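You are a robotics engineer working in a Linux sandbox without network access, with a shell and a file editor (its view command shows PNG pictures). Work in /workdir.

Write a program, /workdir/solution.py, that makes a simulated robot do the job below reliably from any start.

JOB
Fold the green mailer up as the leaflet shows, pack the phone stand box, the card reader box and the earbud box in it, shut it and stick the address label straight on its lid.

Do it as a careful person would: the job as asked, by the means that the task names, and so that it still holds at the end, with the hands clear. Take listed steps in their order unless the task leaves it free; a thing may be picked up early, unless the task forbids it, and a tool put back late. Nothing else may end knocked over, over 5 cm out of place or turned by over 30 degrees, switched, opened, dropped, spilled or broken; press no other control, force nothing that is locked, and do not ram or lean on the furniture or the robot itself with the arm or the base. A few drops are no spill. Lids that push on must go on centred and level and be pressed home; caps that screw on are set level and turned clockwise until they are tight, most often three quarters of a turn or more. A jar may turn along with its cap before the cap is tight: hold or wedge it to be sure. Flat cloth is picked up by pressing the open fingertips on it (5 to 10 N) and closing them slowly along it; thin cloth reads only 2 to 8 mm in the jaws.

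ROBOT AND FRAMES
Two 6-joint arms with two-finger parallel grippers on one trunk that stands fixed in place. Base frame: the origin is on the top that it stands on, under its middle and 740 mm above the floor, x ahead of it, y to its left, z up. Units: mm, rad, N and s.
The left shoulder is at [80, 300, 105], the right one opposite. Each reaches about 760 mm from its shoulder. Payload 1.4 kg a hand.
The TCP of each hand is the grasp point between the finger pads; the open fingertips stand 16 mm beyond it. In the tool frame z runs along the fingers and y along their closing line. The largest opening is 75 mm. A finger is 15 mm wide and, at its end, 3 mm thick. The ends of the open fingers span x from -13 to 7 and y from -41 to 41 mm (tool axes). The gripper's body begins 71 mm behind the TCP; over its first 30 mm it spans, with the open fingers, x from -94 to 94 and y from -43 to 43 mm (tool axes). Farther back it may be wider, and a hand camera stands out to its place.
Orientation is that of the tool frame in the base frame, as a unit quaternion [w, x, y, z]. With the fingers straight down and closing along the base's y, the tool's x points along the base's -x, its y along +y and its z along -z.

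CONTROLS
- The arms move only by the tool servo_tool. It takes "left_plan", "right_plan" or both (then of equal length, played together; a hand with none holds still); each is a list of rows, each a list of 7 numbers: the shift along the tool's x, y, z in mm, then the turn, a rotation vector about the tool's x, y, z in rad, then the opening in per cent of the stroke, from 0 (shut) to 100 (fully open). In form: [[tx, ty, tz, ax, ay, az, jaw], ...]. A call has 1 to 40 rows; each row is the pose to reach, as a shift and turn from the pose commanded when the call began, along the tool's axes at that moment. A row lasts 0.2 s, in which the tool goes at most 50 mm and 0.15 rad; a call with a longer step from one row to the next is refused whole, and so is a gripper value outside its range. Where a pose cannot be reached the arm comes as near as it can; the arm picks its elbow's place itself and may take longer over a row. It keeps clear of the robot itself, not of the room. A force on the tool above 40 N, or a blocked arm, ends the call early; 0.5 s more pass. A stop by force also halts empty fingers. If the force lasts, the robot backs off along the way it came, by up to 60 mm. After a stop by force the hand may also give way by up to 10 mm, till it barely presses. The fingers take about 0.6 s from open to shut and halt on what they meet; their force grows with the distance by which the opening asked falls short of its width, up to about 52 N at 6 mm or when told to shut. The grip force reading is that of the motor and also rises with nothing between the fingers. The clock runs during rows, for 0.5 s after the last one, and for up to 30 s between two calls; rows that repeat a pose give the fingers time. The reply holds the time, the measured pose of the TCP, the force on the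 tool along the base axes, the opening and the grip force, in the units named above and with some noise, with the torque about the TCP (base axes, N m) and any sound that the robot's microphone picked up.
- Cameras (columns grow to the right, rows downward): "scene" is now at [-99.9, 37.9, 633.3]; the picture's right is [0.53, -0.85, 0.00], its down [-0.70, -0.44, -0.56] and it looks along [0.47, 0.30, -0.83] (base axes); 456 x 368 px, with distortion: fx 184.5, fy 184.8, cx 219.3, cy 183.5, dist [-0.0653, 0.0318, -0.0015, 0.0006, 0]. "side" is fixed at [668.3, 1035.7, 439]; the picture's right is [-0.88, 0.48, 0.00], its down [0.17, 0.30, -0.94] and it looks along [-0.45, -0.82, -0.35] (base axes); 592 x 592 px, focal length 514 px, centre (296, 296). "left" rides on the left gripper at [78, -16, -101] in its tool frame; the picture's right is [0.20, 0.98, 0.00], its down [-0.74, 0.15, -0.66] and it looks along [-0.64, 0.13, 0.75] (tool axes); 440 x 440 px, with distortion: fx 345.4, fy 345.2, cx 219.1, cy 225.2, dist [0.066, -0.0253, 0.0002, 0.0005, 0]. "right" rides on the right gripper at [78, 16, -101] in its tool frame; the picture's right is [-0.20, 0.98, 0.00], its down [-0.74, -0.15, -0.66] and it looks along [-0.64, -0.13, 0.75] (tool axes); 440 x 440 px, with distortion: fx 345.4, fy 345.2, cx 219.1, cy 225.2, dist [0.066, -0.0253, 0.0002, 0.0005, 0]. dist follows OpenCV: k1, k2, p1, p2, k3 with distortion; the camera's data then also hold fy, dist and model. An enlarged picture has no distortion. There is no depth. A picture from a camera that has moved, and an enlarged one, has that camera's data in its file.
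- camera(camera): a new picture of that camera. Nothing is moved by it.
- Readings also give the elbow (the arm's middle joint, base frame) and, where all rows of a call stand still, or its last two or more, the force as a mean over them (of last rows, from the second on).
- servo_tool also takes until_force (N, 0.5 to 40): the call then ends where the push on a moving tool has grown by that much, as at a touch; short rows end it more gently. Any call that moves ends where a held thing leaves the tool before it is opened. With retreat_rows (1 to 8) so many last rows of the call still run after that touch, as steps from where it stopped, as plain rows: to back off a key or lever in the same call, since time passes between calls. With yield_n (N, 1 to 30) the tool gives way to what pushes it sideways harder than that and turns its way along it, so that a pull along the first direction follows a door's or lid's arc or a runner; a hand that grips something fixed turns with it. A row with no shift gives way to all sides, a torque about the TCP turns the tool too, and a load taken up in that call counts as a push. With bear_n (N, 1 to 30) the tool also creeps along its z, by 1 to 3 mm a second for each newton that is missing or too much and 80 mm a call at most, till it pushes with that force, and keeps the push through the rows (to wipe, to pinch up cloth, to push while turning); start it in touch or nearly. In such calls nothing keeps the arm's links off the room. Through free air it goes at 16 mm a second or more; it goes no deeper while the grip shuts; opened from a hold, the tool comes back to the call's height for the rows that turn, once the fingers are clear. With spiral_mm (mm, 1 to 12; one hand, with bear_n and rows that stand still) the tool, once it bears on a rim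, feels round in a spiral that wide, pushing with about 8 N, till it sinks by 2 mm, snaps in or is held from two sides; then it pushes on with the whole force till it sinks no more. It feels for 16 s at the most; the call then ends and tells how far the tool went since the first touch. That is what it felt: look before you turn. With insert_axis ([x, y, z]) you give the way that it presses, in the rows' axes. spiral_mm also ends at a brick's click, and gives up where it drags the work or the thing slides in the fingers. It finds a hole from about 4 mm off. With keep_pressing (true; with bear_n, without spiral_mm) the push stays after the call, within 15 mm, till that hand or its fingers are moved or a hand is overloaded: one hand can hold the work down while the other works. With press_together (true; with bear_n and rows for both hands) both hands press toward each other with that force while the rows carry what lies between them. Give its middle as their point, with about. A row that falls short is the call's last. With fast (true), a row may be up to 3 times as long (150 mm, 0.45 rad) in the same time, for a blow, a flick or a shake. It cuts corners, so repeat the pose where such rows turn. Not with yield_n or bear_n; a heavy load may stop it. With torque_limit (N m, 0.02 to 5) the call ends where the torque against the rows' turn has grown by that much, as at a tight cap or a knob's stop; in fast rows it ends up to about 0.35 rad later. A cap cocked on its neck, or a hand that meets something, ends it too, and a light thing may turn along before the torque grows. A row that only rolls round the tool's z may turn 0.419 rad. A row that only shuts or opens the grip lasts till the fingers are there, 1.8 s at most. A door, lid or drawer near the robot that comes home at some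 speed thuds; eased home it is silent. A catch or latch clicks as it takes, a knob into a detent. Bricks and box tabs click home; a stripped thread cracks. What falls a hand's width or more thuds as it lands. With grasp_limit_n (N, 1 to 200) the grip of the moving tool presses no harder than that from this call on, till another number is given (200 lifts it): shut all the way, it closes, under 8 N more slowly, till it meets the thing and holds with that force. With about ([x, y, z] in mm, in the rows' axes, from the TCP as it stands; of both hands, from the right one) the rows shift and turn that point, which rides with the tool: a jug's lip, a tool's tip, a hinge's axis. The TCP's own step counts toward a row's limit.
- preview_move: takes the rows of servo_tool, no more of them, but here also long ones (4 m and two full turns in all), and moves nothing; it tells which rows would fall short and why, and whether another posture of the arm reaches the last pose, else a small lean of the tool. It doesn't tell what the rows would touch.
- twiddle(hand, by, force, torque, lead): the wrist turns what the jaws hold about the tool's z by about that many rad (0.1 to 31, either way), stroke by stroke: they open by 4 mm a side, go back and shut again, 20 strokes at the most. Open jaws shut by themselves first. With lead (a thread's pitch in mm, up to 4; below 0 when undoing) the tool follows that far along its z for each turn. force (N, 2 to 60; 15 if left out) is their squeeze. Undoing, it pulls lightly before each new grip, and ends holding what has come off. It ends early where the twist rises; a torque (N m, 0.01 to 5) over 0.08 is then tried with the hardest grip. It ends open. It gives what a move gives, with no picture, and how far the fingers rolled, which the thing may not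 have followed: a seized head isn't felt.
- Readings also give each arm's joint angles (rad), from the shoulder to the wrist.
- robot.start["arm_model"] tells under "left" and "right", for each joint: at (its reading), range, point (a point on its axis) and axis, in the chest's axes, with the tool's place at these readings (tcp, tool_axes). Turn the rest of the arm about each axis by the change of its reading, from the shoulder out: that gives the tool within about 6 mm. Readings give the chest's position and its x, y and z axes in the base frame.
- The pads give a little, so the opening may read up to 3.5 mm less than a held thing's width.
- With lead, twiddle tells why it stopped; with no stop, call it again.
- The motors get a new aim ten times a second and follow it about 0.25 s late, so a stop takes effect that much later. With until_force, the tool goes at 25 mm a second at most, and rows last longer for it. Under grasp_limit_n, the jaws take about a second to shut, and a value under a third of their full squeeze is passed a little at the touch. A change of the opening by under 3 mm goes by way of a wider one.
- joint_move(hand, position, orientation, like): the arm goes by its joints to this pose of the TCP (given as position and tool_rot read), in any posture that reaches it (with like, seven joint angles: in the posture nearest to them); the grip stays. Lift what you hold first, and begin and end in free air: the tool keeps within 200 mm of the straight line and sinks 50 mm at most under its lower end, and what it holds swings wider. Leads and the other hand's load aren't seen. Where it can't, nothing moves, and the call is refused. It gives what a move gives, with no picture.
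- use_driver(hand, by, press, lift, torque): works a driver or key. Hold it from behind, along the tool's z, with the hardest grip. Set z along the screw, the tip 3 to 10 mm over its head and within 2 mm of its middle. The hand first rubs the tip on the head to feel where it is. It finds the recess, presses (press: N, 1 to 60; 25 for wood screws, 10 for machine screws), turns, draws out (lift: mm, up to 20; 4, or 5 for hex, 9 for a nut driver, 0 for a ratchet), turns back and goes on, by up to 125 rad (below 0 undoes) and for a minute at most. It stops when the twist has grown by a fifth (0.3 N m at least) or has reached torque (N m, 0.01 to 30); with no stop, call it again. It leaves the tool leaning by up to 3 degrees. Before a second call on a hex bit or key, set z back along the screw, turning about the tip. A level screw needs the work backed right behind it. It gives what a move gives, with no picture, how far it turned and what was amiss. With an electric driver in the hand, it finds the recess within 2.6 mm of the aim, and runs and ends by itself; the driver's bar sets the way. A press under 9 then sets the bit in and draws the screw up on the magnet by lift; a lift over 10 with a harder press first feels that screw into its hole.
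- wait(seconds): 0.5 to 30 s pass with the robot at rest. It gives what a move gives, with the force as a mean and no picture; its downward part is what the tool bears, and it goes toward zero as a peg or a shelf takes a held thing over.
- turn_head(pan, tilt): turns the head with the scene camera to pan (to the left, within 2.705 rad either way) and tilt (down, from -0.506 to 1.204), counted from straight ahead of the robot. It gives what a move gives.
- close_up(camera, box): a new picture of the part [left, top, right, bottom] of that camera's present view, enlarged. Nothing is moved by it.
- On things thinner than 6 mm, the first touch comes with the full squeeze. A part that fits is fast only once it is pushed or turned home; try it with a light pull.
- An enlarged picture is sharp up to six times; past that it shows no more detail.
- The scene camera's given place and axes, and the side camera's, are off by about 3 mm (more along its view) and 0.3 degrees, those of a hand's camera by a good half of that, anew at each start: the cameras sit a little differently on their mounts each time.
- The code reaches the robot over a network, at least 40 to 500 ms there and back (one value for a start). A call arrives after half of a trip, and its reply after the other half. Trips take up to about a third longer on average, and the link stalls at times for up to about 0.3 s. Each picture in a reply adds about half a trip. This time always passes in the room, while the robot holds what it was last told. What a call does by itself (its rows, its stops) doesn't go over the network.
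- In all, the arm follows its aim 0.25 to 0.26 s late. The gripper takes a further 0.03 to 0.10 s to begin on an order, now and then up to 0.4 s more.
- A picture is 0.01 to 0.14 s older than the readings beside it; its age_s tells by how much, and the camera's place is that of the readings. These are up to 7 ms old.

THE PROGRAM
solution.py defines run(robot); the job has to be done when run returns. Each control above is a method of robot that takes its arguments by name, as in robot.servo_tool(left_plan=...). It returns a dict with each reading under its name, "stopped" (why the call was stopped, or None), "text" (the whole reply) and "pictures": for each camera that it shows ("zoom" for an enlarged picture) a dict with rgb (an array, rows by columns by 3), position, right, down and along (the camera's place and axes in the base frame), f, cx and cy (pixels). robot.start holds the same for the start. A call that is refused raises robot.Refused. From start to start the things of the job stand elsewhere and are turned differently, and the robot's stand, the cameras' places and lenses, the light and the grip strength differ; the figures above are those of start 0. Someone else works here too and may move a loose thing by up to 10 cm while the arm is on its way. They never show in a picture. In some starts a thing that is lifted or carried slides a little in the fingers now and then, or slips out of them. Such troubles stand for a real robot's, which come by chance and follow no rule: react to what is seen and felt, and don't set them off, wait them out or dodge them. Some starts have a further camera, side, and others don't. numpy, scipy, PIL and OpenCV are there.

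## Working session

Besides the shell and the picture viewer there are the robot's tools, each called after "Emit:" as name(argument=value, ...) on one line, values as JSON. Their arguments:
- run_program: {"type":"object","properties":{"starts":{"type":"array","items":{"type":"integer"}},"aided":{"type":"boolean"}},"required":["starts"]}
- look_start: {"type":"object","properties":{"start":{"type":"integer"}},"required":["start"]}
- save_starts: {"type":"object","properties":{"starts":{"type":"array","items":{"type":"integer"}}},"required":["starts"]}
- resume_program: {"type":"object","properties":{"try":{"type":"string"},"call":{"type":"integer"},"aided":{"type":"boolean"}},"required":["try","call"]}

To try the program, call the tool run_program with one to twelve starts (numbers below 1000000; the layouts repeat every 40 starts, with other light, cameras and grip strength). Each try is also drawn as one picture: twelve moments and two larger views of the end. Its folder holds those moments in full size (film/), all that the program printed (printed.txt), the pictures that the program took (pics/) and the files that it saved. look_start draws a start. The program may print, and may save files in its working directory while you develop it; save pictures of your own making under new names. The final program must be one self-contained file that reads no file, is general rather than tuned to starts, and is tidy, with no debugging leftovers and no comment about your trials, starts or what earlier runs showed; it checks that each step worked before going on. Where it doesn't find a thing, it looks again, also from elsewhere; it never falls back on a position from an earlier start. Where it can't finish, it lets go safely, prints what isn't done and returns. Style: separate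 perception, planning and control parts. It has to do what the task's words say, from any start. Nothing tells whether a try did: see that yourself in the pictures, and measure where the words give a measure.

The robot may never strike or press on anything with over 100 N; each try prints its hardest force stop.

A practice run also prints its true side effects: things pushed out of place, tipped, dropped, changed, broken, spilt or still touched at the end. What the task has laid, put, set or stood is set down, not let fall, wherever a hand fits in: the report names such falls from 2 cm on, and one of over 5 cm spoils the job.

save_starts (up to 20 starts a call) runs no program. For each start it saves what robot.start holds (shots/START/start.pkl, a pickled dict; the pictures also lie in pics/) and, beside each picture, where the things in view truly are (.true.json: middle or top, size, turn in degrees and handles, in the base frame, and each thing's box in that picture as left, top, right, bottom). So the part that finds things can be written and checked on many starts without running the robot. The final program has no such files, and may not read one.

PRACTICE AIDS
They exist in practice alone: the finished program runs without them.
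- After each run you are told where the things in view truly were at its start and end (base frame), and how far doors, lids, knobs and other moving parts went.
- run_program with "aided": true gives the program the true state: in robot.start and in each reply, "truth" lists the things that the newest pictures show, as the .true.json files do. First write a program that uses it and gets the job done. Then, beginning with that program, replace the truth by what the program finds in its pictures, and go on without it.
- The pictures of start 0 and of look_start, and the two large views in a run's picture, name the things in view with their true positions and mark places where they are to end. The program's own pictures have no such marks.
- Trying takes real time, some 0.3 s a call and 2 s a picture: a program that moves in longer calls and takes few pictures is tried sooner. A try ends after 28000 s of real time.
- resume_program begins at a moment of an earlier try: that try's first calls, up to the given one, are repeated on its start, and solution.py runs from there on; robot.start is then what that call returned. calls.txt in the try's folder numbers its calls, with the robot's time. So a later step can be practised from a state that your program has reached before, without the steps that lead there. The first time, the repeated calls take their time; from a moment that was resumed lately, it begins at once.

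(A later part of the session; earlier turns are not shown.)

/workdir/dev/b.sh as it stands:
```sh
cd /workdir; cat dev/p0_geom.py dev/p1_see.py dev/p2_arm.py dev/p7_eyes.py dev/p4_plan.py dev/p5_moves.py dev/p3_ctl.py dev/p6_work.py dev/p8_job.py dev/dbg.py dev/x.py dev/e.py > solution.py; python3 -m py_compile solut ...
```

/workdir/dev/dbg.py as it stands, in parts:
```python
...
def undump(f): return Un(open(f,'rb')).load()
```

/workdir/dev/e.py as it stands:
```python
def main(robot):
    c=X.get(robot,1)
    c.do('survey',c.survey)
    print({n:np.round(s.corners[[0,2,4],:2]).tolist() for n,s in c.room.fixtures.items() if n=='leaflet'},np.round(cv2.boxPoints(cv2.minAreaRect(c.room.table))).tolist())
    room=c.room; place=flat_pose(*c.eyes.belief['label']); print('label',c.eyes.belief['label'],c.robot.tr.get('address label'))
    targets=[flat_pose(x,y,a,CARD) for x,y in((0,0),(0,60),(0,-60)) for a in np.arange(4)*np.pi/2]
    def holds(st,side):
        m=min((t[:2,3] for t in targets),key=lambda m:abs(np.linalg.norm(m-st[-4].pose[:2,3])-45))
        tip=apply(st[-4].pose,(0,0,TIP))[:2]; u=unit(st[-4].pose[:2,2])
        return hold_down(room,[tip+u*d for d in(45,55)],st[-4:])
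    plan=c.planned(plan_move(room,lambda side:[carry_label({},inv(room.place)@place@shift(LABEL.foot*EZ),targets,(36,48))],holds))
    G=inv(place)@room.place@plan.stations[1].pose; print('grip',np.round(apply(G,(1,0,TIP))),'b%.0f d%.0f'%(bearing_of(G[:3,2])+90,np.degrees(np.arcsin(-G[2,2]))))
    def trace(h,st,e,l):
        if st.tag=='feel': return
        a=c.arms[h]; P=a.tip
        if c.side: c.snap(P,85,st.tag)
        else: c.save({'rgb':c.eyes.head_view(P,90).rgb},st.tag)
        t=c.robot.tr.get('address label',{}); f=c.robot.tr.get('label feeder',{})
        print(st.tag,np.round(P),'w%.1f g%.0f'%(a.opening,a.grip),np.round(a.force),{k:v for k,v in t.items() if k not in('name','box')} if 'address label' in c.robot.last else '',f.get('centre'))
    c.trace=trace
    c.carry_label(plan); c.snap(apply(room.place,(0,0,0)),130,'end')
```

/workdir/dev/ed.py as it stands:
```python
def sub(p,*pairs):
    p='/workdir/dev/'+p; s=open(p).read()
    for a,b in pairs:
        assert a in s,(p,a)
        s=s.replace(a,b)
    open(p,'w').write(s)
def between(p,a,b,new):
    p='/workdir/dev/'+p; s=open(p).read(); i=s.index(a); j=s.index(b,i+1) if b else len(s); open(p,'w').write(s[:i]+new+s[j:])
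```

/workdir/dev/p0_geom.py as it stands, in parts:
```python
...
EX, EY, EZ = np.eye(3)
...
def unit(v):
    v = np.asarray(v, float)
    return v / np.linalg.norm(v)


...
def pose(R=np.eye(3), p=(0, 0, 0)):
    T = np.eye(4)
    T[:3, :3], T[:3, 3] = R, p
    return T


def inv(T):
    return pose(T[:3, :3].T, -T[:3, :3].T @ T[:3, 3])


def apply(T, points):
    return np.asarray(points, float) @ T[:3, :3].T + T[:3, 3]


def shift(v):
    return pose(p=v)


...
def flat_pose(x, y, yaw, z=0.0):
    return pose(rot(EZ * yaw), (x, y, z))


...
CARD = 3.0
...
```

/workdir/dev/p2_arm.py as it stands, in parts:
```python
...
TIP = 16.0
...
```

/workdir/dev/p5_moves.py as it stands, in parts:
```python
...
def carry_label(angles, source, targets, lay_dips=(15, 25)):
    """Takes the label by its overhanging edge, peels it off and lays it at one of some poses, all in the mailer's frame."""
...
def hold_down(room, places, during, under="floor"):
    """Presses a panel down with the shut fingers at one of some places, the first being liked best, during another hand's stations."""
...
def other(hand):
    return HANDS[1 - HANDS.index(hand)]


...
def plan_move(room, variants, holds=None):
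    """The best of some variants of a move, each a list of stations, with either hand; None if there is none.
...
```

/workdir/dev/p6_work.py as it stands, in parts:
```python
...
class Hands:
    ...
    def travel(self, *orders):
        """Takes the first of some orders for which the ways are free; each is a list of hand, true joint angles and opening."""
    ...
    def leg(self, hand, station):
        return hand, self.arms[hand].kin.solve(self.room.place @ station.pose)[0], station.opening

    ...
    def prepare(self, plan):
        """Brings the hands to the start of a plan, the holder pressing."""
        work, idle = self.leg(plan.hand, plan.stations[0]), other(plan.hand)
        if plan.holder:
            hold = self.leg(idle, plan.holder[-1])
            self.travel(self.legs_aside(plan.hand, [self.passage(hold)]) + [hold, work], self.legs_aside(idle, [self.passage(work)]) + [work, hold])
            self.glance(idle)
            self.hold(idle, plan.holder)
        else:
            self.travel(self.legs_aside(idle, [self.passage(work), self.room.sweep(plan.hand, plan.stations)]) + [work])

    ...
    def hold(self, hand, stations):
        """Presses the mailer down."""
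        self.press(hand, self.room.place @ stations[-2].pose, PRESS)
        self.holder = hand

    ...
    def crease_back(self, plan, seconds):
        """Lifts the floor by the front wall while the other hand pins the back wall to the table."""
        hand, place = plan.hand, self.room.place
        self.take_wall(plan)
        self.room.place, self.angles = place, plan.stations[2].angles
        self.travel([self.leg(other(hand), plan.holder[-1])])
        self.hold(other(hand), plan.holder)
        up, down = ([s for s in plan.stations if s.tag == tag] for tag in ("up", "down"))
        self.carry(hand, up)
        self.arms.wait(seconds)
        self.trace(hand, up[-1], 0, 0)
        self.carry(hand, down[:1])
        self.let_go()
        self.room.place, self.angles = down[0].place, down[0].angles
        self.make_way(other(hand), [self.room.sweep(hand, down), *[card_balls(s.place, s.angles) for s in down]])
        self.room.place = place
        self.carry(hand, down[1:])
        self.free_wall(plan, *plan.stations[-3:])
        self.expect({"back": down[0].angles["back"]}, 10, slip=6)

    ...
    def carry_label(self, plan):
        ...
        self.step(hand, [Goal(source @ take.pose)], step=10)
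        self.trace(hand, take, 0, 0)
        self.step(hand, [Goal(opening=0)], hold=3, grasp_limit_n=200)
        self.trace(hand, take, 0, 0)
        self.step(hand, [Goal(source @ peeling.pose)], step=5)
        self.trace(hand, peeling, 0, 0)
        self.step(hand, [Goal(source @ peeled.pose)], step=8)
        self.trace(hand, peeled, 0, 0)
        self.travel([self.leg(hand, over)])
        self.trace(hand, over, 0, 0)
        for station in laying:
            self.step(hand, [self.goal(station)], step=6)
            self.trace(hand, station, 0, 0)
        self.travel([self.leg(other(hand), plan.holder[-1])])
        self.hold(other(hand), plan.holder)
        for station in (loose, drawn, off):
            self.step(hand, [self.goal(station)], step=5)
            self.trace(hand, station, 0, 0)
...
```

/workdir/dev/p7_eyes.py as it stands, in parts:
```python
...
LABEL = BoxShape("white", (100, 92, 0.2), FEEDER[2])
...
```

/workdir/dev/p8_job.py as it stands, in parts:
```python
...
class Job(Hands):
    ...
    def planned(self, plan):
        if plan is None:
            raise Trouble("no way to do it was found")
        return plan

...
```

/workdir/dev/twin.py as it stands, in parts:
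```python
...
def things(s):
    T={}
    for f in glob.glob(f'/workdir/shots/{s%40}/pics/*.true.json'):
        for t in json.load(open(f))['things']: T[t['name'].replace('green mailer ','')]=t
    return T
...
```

Emit:
run_program(starts=[18,0,23], aided=true)

```text
start 18: the program ran to its end; ended at 70 s after 38 calls; force stops 0; side effects: none; picture: runs/048_start18/film.png
truly, at the start (base frame, mm): green mailer middle [271.0, 169.0, 2.0], turned 103.0 degrees; phone stand box middle [226.0, -181.0, 9.0], turned -142.0 degrees; green mailer inside top [267.0, 168.0, 3.0], turned 103.0 degrees; card reader box middle [108.0, -107.0, 9.0], turned -79.0 degrees; earbud box middle [344.0, -295.0, 10.0], turned -116.0 degrees; address label middle [263.0, 490.0, 75.0], turned 51.0 degrees; green mailer right front ear middle [332.0, 314.0, 2.0], turned to -0.0 degrees (shut 90.0, open 0.0); green mailer front wall middle [362.0, 190.0, 2.0], turned to 0.0 degrees (shut 90.0, open 0.0); green mailer right outer wall middle [240.0, 301.0, 2.0], turned to 0.0 degrees (shut 90.0, open 0.0); green mailer right wall top middle [232.0, 336.0, 2.0], turned to 0.0 degrees (shut 90.0, open 0.0); green mailer right inner wall middle [224.0, 371.0, 2.0], turned to 0.0 degrees (shut 90.0, open 0.0); green mailer left front ear middle [391.0, 66.0, 2.0], turned to -0.0 degrees (shut 90.0, open 0.0); green mailer right back ear middle [152.0, 272.0, 2.0], turned to 0.0 degrees (shut 90.0, open 0.0); label feeder middle [235.0, 514.0, 38.0], turned 51.0 degrees; green mailer back wall middle [179.0, 147.0, 2.0], turned to -0.0 degrees (shut 90.0, open 0.0); green mailer left inner wall middle [319.0, -33.0, 2.0], turned to 0.0 degrees (shut 90.0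, open 0.0)
truly, at the end (base frame, mm): green mailer middle [271.0, 169.0, 2.0], turned 103.0 degrees; phone stand box middle [226.0, -181.0, 9.0], turned -142.0 degrees; green mailer inside top [267.0, 168.0, 3.0], turned 103.0 degrees; card reader box middle [108.0, -107.0, 9.0], turned -79.0 degrees; earbud box middle [344.0, -295.0, 10.0], turned -116.0 degrees; address label middle [263.0, 490.0, 75.0], turned 51.0 degrees; green mailer left inner wall middle [319.0, -33.0, 2.0], turned to 0.0 degrees (shut 90.0, open 0.0); green mailer left wall top middle [310.0, 2.0, 2.0], turned to 0.0 degrees (shut 90.0, open 0.0); green mailer left outer wall middle [302.0, 37.0, 2.0], turned to 0.0 degrees (shut 90.0, open 0.0); green mailer left back ear middle [210.0, 24.0, 2.0], turned to 0.0 degrees (shut 90.0, open 0.0); green mailer left lid wing middle [115.0, 13.0, 2.0], turned to 0.0 degrees (shut 90.0, open 0.0); green mailer left front ear middle [391.0, 66.0, 2.0], turned to -0.0 degrees (shut 90.0, open 0.0); green mailer back wall middle [179.0, 147.0, 2.0], turned to -0.0 degrees (shut 90.0, open 0.0); green mailer lid middle [90.0, 126.0, 2.0], turned to -0.0 degrees (shut 90.0, open 0.0); green mailer front wall middle [362.0, 190.0, 2.0], turned to 0.0 degrees (shut 90.0, open 0.0); green mailer tuck flap middle [3.0, 106.0, 2.0], turned to -0.0 degrees (shut 90.0, open 0.0)
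truly, parts that move: green mailer right front ear turns from 90 (shut) to 0 (open) degrees: -0 at the start, -0 to -0 on the way, -0 at the end; green mailer front wall turns from 90 (shut) to 0 (open) degrees: 0 at the start, 0 to 0 on the way, 0 at the end; green mailer right outer wall turns from 90 (shut) to 0 (open) degrees: 0 at the start, 0 to 0 on the way, 0 at the end; green mailer right wall top turns from 90 (shut) to 0 (open) degrees: 0 at the start, 0 to 0 on the way, 0 at the end; green mailer right inner wall turns from 90 (shut) to 0 (open) degrees: 0 at the start, 0 to 0 on the way, 0 at the end; green mailer left front ear turns from 90 (shut) to 0 (open) degrees: -0 at the start, -0 to -0 on the way, -0 at the end; green mailer right back ear turns from 90 (shut) to 0 (open) degrees: 0 at the start, 0 to 0 on the way, 0 at the end; green mailer back wall turns from 90 (shut) to 0 (open) degrees: -0 at the start, -0 to -0 on the way, -0 at the end
Trouble('no way to do it was found')

start 0: the program ran to its end; ended at 80 s after 38 calls; force stops 0; side effects: none; picture: runs/048_start0/film.png
truly, at the start (base frame, mm): green mailer middle [305.0, 333.0, 2.0], turned 73.0 degrees; phone stand box middle [251.0, -45.0, 9.0], turned 80.0 degrees; green mailer inside top [301.0, 335.0, 3.0], turned 73.0 degrees; card reader box middle [118.0, 27.0, 9.0], turned 21.0 degrees; earbud box middle [341.0, -77.0, 10.0], turned 153.0 degrees; address label middle [181.0, 617.0, 75.0], turned 76.0 degrees; green mailer front wall middle [394.0, 306.0, 2.0], turned to 0.0 degrees (shut 90.0, open 0.0); green mailer left front ear middle [356.0, 184.0, 2.0], turned to -0.0 degrees (shut 90.0, open 0.0); green mailer right front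 ear middle [431.0, 428.0, 2.0], turned to -0.0 degrees (shut 90.0, open 0.0); green mailer left outer wall middle [265.0, 203.0, 2.0], turned to 0.0 degrees (shut 90.0, open 0.0); green mailer right outer wall middle [345.0, 463.0, 2.0], turned to 0.0 degrees (shut 90.0, open 0.0); green mailer left wall top middle [254.0, 169.0, 2.0], turned to 0.0 degrees (shut 90.0, open 0.0); green mailer back wall middle [215.0, 361.0, 2.0], turned to -0.0 degrees (shut 90.0, open 0.0); green mailer right wall top middle [355.0, 498.0, 2.0], turned to 0.0 degrees (shut 90.0, open 0.0); green mailer left inner wall middle [244.0, 135.0, 2.0], turned to 0.0 degrees (shut 90.0, open 0.0); green mailer left back ear middle [179.0, 239.0, 2.0], turned to 0.0 degrees (shut 90.0, open 0.0)
truly, at the end (base frame, mm): green mailer middle [305.0, 333.0, 2.0], turned 73.0 degrees; phone stand box middle [251.0, -45.0, 9.0], turned 80.0 degrees; green mailer inside top [301.0, 335.0, 3.0], turned 73.0 degrees; card reader box middle [118.0, 27.0, 9.0], turned 21.0 degrees; earbud box middle [341.0, -77.0, 10.0], turned 153.0 degrees; address label middle [181.0, 617.0, 75.0], turned 76.0 degrees; green mailer left outer wall middle [265.0, 203.0, 2.0], turned to 0.0 degrees (shut 90.0, open 0.0); green mailer left front ear middle [356.0, 184.0, 2.0], turned to -0.0 degrees (shut 90.0, open 0.0); green mailer front wall middle [394.0, 306.0, 2.0], turned to 0.0 degrees (shut 90.0, open 0.0); green mailer left wall top middle [254.0, 169.0, 2.0], turned to 0.0 degrees (shut 90.0, open 0.0); green mailer left inner wall middle [244.0, 135.0, 2.0], turned to 0.0 degrees (shut 90.0, open 0.0); green mailer left back ear middle [179.0, 239.0, 2.0], turned to 0.0 degrees (shut 90.0, open 0.0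); green mailer back wall middle [215.0, 361.0, 2.0], turned to -0.0 degrees (shut 90.0, open 0.0); green mailer right front ear middle [431.0, 428.0, 2.0], turned to -0.0 degrees (shut 90.0, open 0.0); green mailer right outer wall middle [345.0, 463.0, 2.0], turned to 0.0 degrees (shut 90.0, open 0.0); green mailer left lid wing middle [92.0, 277.0, 2.0], turned to 0.0 degrees (shut 90.0, open 0.0)
truly, parts that move: green mailer front wall turns from 90 (shut) to 0 (open) degrees: 0 at the start, 0 to 0 on the way, 0 at the end; green mailer left front ear turns from 90 (shut) to 0 (open) degrees: -0 at the start, -0 to -0 on the way, -0 at the end; green mailer right front ear turns from 90 (shut) to 0 (open) degrees: -0 at the start, -0 to -0 on the way, -0 at the end; green mailer left outer wall turns from 90 (shut) to 0 (open) degrees: 0 at the start, 0 to 0 on the way, 0 at the end; green mailer right outer wall turns from 90 (shut) to 0 (open) degrees: 0 at the start, 0 to 0 on the way, 0 at the end; green mailer left wall top turns from 90 (shut) to 0 (open) degrees: 0 at the start, 0 to 0 on the way, 0 at the end; green mailer back wall turns from 90 (shut) to 0 (open) degrees: -0 at the start, -0 to -0 on the way, -0 at the end; green mailer right wall top turns from 90 (shut) to 0 (open) degrees: 0 at the start, 0 to 0 on the way, 0 at the end
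Trouble('no way to do it was found')

start 23: the program ran to its end; ended at 65 s after 37 calls; force stops 0; side effects: none; picture: runs/048_start23/film.png
truly, at the start (base frame, mm): green mailer middle [259.0, 95.0, 2.0], turned 86.0 degrees; phone stand box middle [284.0, -264.0, 9.0], turned 64.0 degrees; green mailer inside top [255.0, 95.0, 3.0], turned 86.0 degrees; card reader box middle [3.0, -109.0, 9.0], turned 95.0 degrees; earbud box middle [328.0, -152.0, 10.0], turned -24.0 degrees; address label middle [266.0, 519.0, 75.0], turned 106.0 degrees; green mailer right front ear middle [360.0, 216.0, 2.0], turned to -0.0 degrees (shut 90.0, open 0.0); green mailer right inner wall middle [272.0, 301.0, 2.0], turned to 0.0 degrees (shut 90.0, open 0.0); green mailer right wall top middle [270.0, 266.0, 2.0], turned to 0.0 degrees (shut 90.0, open 0.0); green mailer right outer wall middle [268.0, 230.0, 2.0], turned to 0.0 degrees (shut 90.0, open 0.0); green mailer front wall middle [352.0, 89.0, 2.0], turned to 0.0 degrees (shut 90.0, open 0.0); green mailer right back ear middle [175.0, 228.0, 2.0], turned to 0.0 degrees (shut 90.0, open 0.0); green mailer left inner wall middle [246.0, -112.0, 2.0], turned to 0.0 degrees (shut 90.0, open 0.0); label feeder middle [230.0, 509.0, 38.0], turned 106.0 degrees; green mailer left front ear middle [343.0, -38.0, 2.0], turned to -0.0 degrees (shut 90.0, open 0.0); green mailer left wall top middle [248.0, -77.0, 2.0], turned to 0.0 degrees (shut 90.0, open 0.0)
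truly, at the end (base frame, mm): green mailer middle [259.0, 95.0, 2.0], turned 86.0 degrees; phone stand box middle [284.0, -264.0, 9.0], turned 64.0 degrees; green mailer inside top [255.0, 95.0, 3.0], turned 86.0 degrees; card reader box middle [3.0, -109.0, 9.0], turned 95.0 degrees; earbud box middle [328.0, -152.0, 10.0], turned -24.0 degrees; address label middle [266.0, 519.0, 75.0], turned 106.0 degrees; green mailer left inner wall middle [246.0, -112.0, 2.0], turned to 0.0 degrees (shut 90.0, open 0.0); green mailer left wall top middle [248.0, -77.0, 2.0], turned to 0.0 degrees (shut 90.0, open 0.0); green mailer left outer wall middle [250.0, -41.0, 2.0], turned to 0.0 degrees (shut 90.0, open 0.0); green mailer left back ear middle [158.0, -26.0, 2.0], turned to 0.0 degrees (shut 90.0, open 0.0); green mailer left front ear middle [343.0, -38.0, 2.0], turned to -0.0 degrees (shut 90.0, open 0.0); green mailer left lid wing middle [65.0, -9.0, 2.0], turned to 0.0 degrees (shut 90.0, open 0.0); green mailer back wall middle [165.0, 101.0, 2.0], turned to -0.0 degrees (shut 90.0, open 0.0); green mailer front wall middle [352.0, 89.0, 2.0], turned to 0.0 degrees (shut 90.0, open 0.0); label feeder middle [230.0, 509.0, 38.0], turned 106.0 degrees; green mailer lid middle [73.0, 107.0, 2.0], turned to -0.0 degrees (shut 90.0, open 0.0)
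truly, parts that move: green mailer right front ear turns from 90 (shut) to 0 (open) degrees: -0 at the start, -0 to -0 on the way, -0 at the end; green mailer right inner wall turns from 90 (shut) to 0 (open) degrees: 0 at the start, 0 to 0 on the way, 0 at the end; green mailer right wall top turns from 90 (shut) to 0 (open) degrees: 0 at the start, 0 to 0 on the way, 0 at the end; green mailer right outer wall turns from 90 (shut) to 0 (open) degrees: 0 at the start, 0 to 0 on the way, 0 at the end; green mailer front wall turns from 90 (shut) to 0 (open) degrees: 0 at the start, 0 to 0 on the way, 0 at the end; green mailer right back ear turns from 90 (shut) to 0 (open) degrees: 0 at the start, 0 to 0 on the way, 0 at the end; green mailer left inner wall turns from 90 (shut) to 0 (open) degrees: 0 at the start, 0 to 0 on the way, 0 at the end; green mailer left front ear turns from 90 (shut) to 0 (open) degrees: -0 at the start, -0 to -0 on the way, -0 at the end
KeyError('label')
```

```bash
cd /workdir; for s in 18 0 23; do grep -v '^  \|^Trace' runs/048_start$s/log.txt | cut -c1-330 | head -4; done; cat > dev/t46.py <<'E'
from lib2 import *
c,_,_=undump(glob.glob('/workdir/runs/048_start%s/ck_*'%sys.argv[1])[0]); room=c.room
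place=flat_pose(*c.eyes.belief['label'])
targets=[flat_pose(x,y,a,CARD) for x,y in((0,0),(0,60),(0,-60)) for a in np.arange(4)*np.pi/2]
def holds(st,side):
    tip=apply(st[-4].pose,(0,0,TIP))[:2]; u=unit(st[-4].pose[:2,2])
    return hold_down(room,[tip+u*d for d in(45,55)],st[-4:])
print(plan_move(room,lambda side:[carry_label({},inv(room.place)@place@shift(LABEL.foot*EZ),targets,(36,48))],holds))
E
cd dev; DBG=1 python3 t46.py 18;  DBG=1 python3 t46.py 0; cat /tmp/map*.txt
```

```text
DONE survey call 38 t=70 [270. 169.] 13 
{'leaflet': [[-80.0, 506.0], [-216.0, 506.0], [-275.0, 506.0]]} [[-344.0, -536.0], [408.0, -536.0], [408.0, 992.0], [-344.0, 992.0]]
label [261.97 492.82  -2.25] {'name': 'address label', 'centre': [263.0, 490.0, 75.0], 'size': [100.0, 92.0, 0.0], 'yaw': 51.0, 'tilt': 0, 'foot_top_z': [74.0, 76.0]}
<run_path>.Trouble: no way to do it was found
DONE survey call 38 t=80 [306. 335.] -17 
{'leaflet': [[-40.0, 642.0], [-176.0, 642.0], [-235.0, 642.0]]} [[-288.0, -384.0], [464.0, -384.0], [464.0, 984.0], [-288.0, 984.0]]
label [181.76 621.45  -1.81] {'name': 'address label', 'centre': [181.0, 617.0, 75.0], 'size': [100.0, 92.0, 0.0], 'yaw': 76.0, 'tilt': 0, 'foot_top_z': [74.0, 76.0]}
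<run_path>.Trouble: no way to do it was found
DONE survey call 37 t=65 [258.  94.] -4 
{'leaflet': [[-80.0, 338.0], [-216.0, 338.0], [-275.0, 338.0]]} [[-336.0, -528.0], [408.0, -528.0], [408.0, 992.0], [-336.0, 992.0]]
KeyError: 'label'
   left actor ok 0.9 (68,12,-90)->(30,48,-90)
   right actor ok 1.0 (83,-0,90)->(45,48,90)
   right holder at 0: reach:695(0) J6:142(0) other:201(-22) table/pole:2(-25)
   left holder at 0: J6:308(0) other:582(-11) J4:131(0) J3:19(0)
None
   left actor ok 0.9 (123,12,-90)->(30,48,-90)
   right actor at 0: reach:10560(0)
   right holder at 0: reach:950(0) J6:54(0) other:35(-28) table/pole:1(-23)
None
(290, -70, 0)  wing-:r0.9 wing+:l1.1 tb:l0.3 ti:l0.3 9s
(290, 0, 0)  wing-:r0.8 wing+:l1.1 ti:r0.4 5s
(290, 70, 0)  wing-:r1.0 wing+:l1.1 tb:r0.3 ti:r0.3 5s
(290, -70, 30)  roll+:l0.8 wing-:r1.1 wing+:l1.4 ti:l0.3 6s
(290, 0, 30)  wing-:r0.9 wing+:l1.4 ti:l0.2 8s
(290, 70, 30)  wing-:r0.9 wing+:l1.6 ti:l0.2 7s
(290, -70, 60)  roll+:l1.3 wing+:r1.9 ti:l0.3 7s
(290, 0, 60)  wing+:r2.0 ti:l0.2 8s
(290, 70, 60)  wing+:l2.7 ti:l0.2 6s
(290, -70, 90)  ti:r0.5 5s
(290, 0, 90)  ti:l0.3 4s
(290, 70, 90)  ti:l0.3 5s
(290, -70, 120)  ti:r0.2 5s
(290, 0, 120)  ti:r0.3 3s
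(290, 70, 120)  ti:r0.3 3s
(290, -70, 150)  roll-:l1.3 ti:r0.2 15s
(290, 0, 150)  roll-:l0.9 ti:r0.2 12s
(290, 70, 150)  roll-:l0.8 ti:r0.3 9s
(290, -70, 180)  roll-:l0.9 wing+:r1.8 ti:r0.3 8s
(290, 0, 180)  roll-:l1.0 wing-:l1.7 wing+:r1.9 ti:r0.3 6s
(290, 70, 180)  wing-:l1.5 ti:l0.3 5s
(335, -70, 0)  wing-:r0.8 wing+:l1.1 tb:l0.3 ti:l0.4 9s
(335, 0, 0)  wing-:r0.9 wing+:l1.1 ti:r0.4 5s
(335, 70, 0)  wing-:r1.0 wing+:l1.1 tb:r0.3 ti:r0.4 5s
(335, -70, 30)  wing-:r1.2 wing+:l1.3 tb:l0.4 ti:l0.3 5s
(335, 0, 30)  wing-:r1.0 wing+:l1.4 tb:l0.5 ti:l0.2 8s
(335, 70, 30)  wing-:r1.0 wing+:l1.8 tb:l0.7 ti:l0.2 7s
(335, -70, 60)  roll+:l1.3 wing+:r1.7 ti:l0.3 8s
(335, 0, 60)  ti:l0.3 6s
(335, 70, 60)  ti:l0.2 7s
(335, -70, 90)  ti:r0.4 6s
(335, 0, 90)  ti:l0.3 5s
(335, 70, 90)  ti:l0.3 5s
(335, -70, 120)  ti:r0.2 4s
(335, 0, 120)  tb:r0.4 ti:r0.3 4s
(335, 70, 120)  tb:r0.3 ti:r0.3 4s
(335, -70, 150)  roll-:l1.1 ti:r0.2 15s
(335, 0, 150)  roll-:l1.0 ti:r0.2 11s
(335, 70, 150)  roll-:l0.8 ti:r0.3 7s
(335, -70, 180)  roll-:l0.9 wing+:r1.8 ti:r0.3 6s
(335, 0, 180)  roll-:l1.0 ti:l0.3 6s
(335, 70, 180)  roll-:l1.1 wing-:l1.6 ti:l0.3 6s
```

```bash
cd /workdir; python3 - <<'E'
import sys; sys.path.insert(0,'/workdir/dev')
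from ed import *
sub('e.py',("((0,0),(0,60),(0,-60))","((0,-60),(0,-150))"),
("    plan=c.planned(plan_move(room,lambda side:[carry_label({},inv(room.place)@place@shift(LABEL.foot*EZ),targets,(36,48))],holds))",
"    V=lambda side:[carry_label({},inv(room.place)@place@shift(LABEL.foot*EZ),targets,(36,48))]\n    plan=c.planned(plan_move(room,V,holds) or plan_move(room,V))"),
("        m=min((t[:2,3] for t in targets),key=lambda m:abs(np.linalg.norm(m-st[-4].pose[:2,3])-45))\n",""))
sub('p6_work.py',("""        self.travel([self.leg(other(hand), plan.holder[-1])])
        self.hold(other(hand), plan.holder)
        for station in (loose""","""        if plan.holder:
            self.travel([self.leg(other(hand), plan.holder[-1])])
            self.hold(other(hand), plan.holder)
        for station in (loose"""),
("""        self.travel([self.leg(hand, over)])
""","""        q = self.leg(hand, over)[1]
        del self.room.things["label"]
        self.travel([(hand, q, 0.0)])
"""))
sub('t46.py',("((0,0),(0,60),(0,-60))","((0,-60),(0,-150))"))
E
sh dev/b.sh; cd dev; DBG=1 python3 t46.py 18; cat /workdir/runs/048_start18/calls.txt | tail -2 | cut -c1-100
```

```text
   left actor ok 0.9 (68,12,-90)->(-60,48,-90)
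   right actor ok 1.0 (83,-0,90)->(45,48,90)
   right holder ok 0.4 (98,64,-72)->(98,64,-72)
<lib2.Plan object at 0x7fcadf626270>
37 68.5 s close_up
38 69.7 s wait
```

Emit:
resume_program(try="048_start18", call=38, aided=true)

```text
start 18: the program ran to its end; ended at 84 s after 3 calls; force stops 0; side effects: none; picture: runs/049_start18/film.png
truly, at the start (base frame, mm): green mailer middle [271.0, 169.0, 2.0], turned 103.0 degrees; phone stand box middle [226.0, -181.0, 9.0], turned -142.0 degrees; green mailer inside top [267.0, 168.0, 3.0], turned 103.0 degrees; card reader box middle [108.0, -107.0, 9.0], turned -79.0 degrees; earbud box middle [344.0, -295.0, 10.0], turned -116.0 degrees; address label middle [263.0, 490.0, 75.0], turned 51.0 degrees; green mailer right front ear middle [332.0, 314.0, 2.0], turned to -0.0 degrees (shut 90.0, open 0.0); green mailer front wall middle [362.0, 190.0, 2.0], turned to 0.0 degrees (shut 90.0, open 0.0); green mailer right outer wall middle [240.0, 301.0, 2.0], turned to 0.0 degrees (shut 90.0, open 0.0); green mailer right wall top middle [232.0, 336.0, 2.0], turned to 0.0 degrees (shut 90.0, open 0.0); green mailer right inner wall middle [224.0, 371.0, 2.0], turned to 0.0 degrees (shut 90.0, open 0.0); green mailer left front ear middle [391.0, 66.0, 2.0], turned to -0.0 degrees (shut 90.0, open 0.0); green mailer right back ear middle [152.0, 272.0, 2.0], turned to 0.0 degrees (shut 90.0, open 0.0); label feeder middle [235.0, 514.0, 38.0], turned 51.0 degrees; green mailer back wall middle [179.0, 147.0, 2.0], turned to -0.0 degrees (shut 90.0, open 0.0); green mailer left inner wall middle [319.0, -33.0, 2.0], turned to 0.0 degrees (shut 90.0, open 0.0)
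truly, at the end (base frame, mm): green mailer middle [271.0, 169.0, 2.0], turned 103.0 degrees; phone stand box middle [226.0, -181.0, 9.0], turned -142.0 degrees; green mailer inside top [267.0, 168.0, 3.0], turned 103.0 degrees; card reader box middle [108.0, -107.0, 9.0], turned -79.0 degrees; earbud box middle [344.0, -295.0, 10.0], turned -116.0 degrees; address label middle [263.0, 490.0, 75.0], turned 51.0 degrees; label feeder middle [235.0, 514.0, 38.0], turned 51.0 degrees; green mailer right inner wall middle [224.0, 371.0, 2.0], turned to 0.0 degrees (shut 90.0, open 0.0); green mailer right front ear middle [332.0, 314.0, 2.0], turned to -0.0 degrees (shut 90.0, open 0.0); green mailer left inner wall middle [319.0, -33.0, 2.0], turned to 0.0 degrees (shut 90.0, open 0.0); green mailer right wall top middle [232.0, 336.0, 2.0], turned to 0.0 degrees (shut 90.0, open 0.0); green mailer left wall top middle [310.0, 2.0, 2.0], turned to 0.0 degrees (shut 90.0, open 0.0); green mailer left front ear middle [391.0, 66.0, 2.0], turned to -0.0 degrees (shut 90.0, open 0.0); green mailer right outer wall middle [240.0, 301.0, 2.0], turned to 0.0 degrees (shut 90.0, open 0.0); green mailer left outer wall middle [302.0, 37.0, 2.0], turned to 0.0 degrees (shut 90.0, open 0.0); green mailer left back ear middle [210.0, 24.0, 2.0], turned to 0.0 degrees (shut 90.0, open 0.0)
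truly, parts that move: green mailer right front ear turns from 90 (shut) to 0 (open) degrees: -0 at the start, -0 to -0 on the way, -0 at the end; green mailer front wall turns from 90 (shut) to 0 (open) degrees: 0 at the start, 0 to 0 on the way, 0 at the end; green mailer right outer wall turns from 90 (shut) to 0 (open) degrees: 0 at the start, 0 to 0 on the way, 0 at the end; green mailer right wall top turns from 90 (shut) to 0 (open) degrees: 0 at the start, 0 to 0 on the way, 0 at the end; green mailer right inner wall turns from 90 (shut) to 0 (open) degrees: 0 at the start, 0 to 0 on the way, 0 at the end; green mailer left front ear turns from 90 (shut) to 0 (open) degrees: -0 at the start, -0 to -0 on the way, -0 at the end; green mailer right back ear turns from 90 (shut) to 0 (open) degrees: 0 at the start, 0 to 0 on the way, 0 at the end; green mailer back wall turns from 90 (shut) to 0 (open) degrees: -0 at the start, -0 to -0 on the way, -0 at the end
Trouble('the label is not where it was')
```

```bash
cd /workdir; cat dev/e.py; wc -l dev/p*.py; cat dev/b.sh; ls runs | tail -5
```

```text
def main(robot):
    c=X.get(robot,1)
    c.do('survey',c.survey)
    print({n:np.round(s.corners[[0,2,4],:2]).tolist() for n,s in c.room.fixtures.items() if n=='leaflet'},np.round(cv2.boxPoints(cv2.minAreaRect(c.room.table))).tolist())
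    room=c.room; place=flat_pose(*c.eyes.belief['label']); print('label',c.eyes.belief['label'],c.robot.tr.get('address label'))
    targets=[flat_pose(x,y,a,CARD) for x,y in((0,-60),(0,-150)) for a in np.arange(4)*np.pi/2]
    def holds(st,side):
        tip=apply(st[-4].pose,(0,0,TIP))[:2]; u=unit(st[-4].pose[:2,2])
        return hold_down(room,[tip+u*d for d in(45,55)],st[-4:])
    V=lambda side:[carry_label({},inv(room.place)@place@shift(LABEL.foot*EZ),targets,(36,48))]
    plan=c.planned(plan_move(room,V,holds) or plan_move(room,V))
    G=inv(place)@room.place@plan.stations[1].pose; print('grip',np.round(apply(G,(1,0,TIP))),'b%.0f d%.0f'%(bearing_of(G[:3,2])+90,np.degrees(np.arcsin(-G[2,2]))))
    def trace(h,st,e,l):
        if st.tag=='feel': return
        a=c.arms[h]; P=a.tip
        if c.side: c.snap(P,85,st.tag)
        else: c.save({'rgb':c.eyes.head_view(P,90).rgb},st.tag)
        t=c.robot.tr.get('address label',{}); f=c.robot.tr.get('label feeder',{})
        print(st.tag,np.round(P),'w%.1f g%.0f'%(a.opening,a.grip),np.round(a.force),{k:v for k,v in t.items() if k not in('name','box')} if 'address label' in c.robot.last else '',f.get('centre'))
    c.trace=trace
    c.carry_label(plan); c.snap(apply(room.place,(0,0,0)),130,'end')
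   162 dev/p0_geom.py
   288 dev/p1_see.py
   173 dev/p1_v1.py
   136 dev/p2_arm.py
    86 dev/p2_old.py
   177 dev/p3_ctl.py
   376 dev/p4_plan.py
   504 dev/p5_moves.py
   252 dev/p5_old.py
   286 dev/p5_v2.py
   198 dev/p6_v2.py
   412 dev/p6_work.py
   319 dev/p7_eyes.py
   167 dev/p8_job.py
  3536 total
cd /workdir; cat dev/p0_geom.py dev/p1_see.py dev/p2_arm.py dev/p7_eyes.py dev/p4_plan.py dev/p5_moves.py dev/p3_ctl.py dev/p6_work.py dev/p8_job.py dev/dbg.py dev/x.py dev/e.py > solution.py; python3 -m py_compile solution.py
047_start9
048_start0
048_start18
048_start23
049_start18
```

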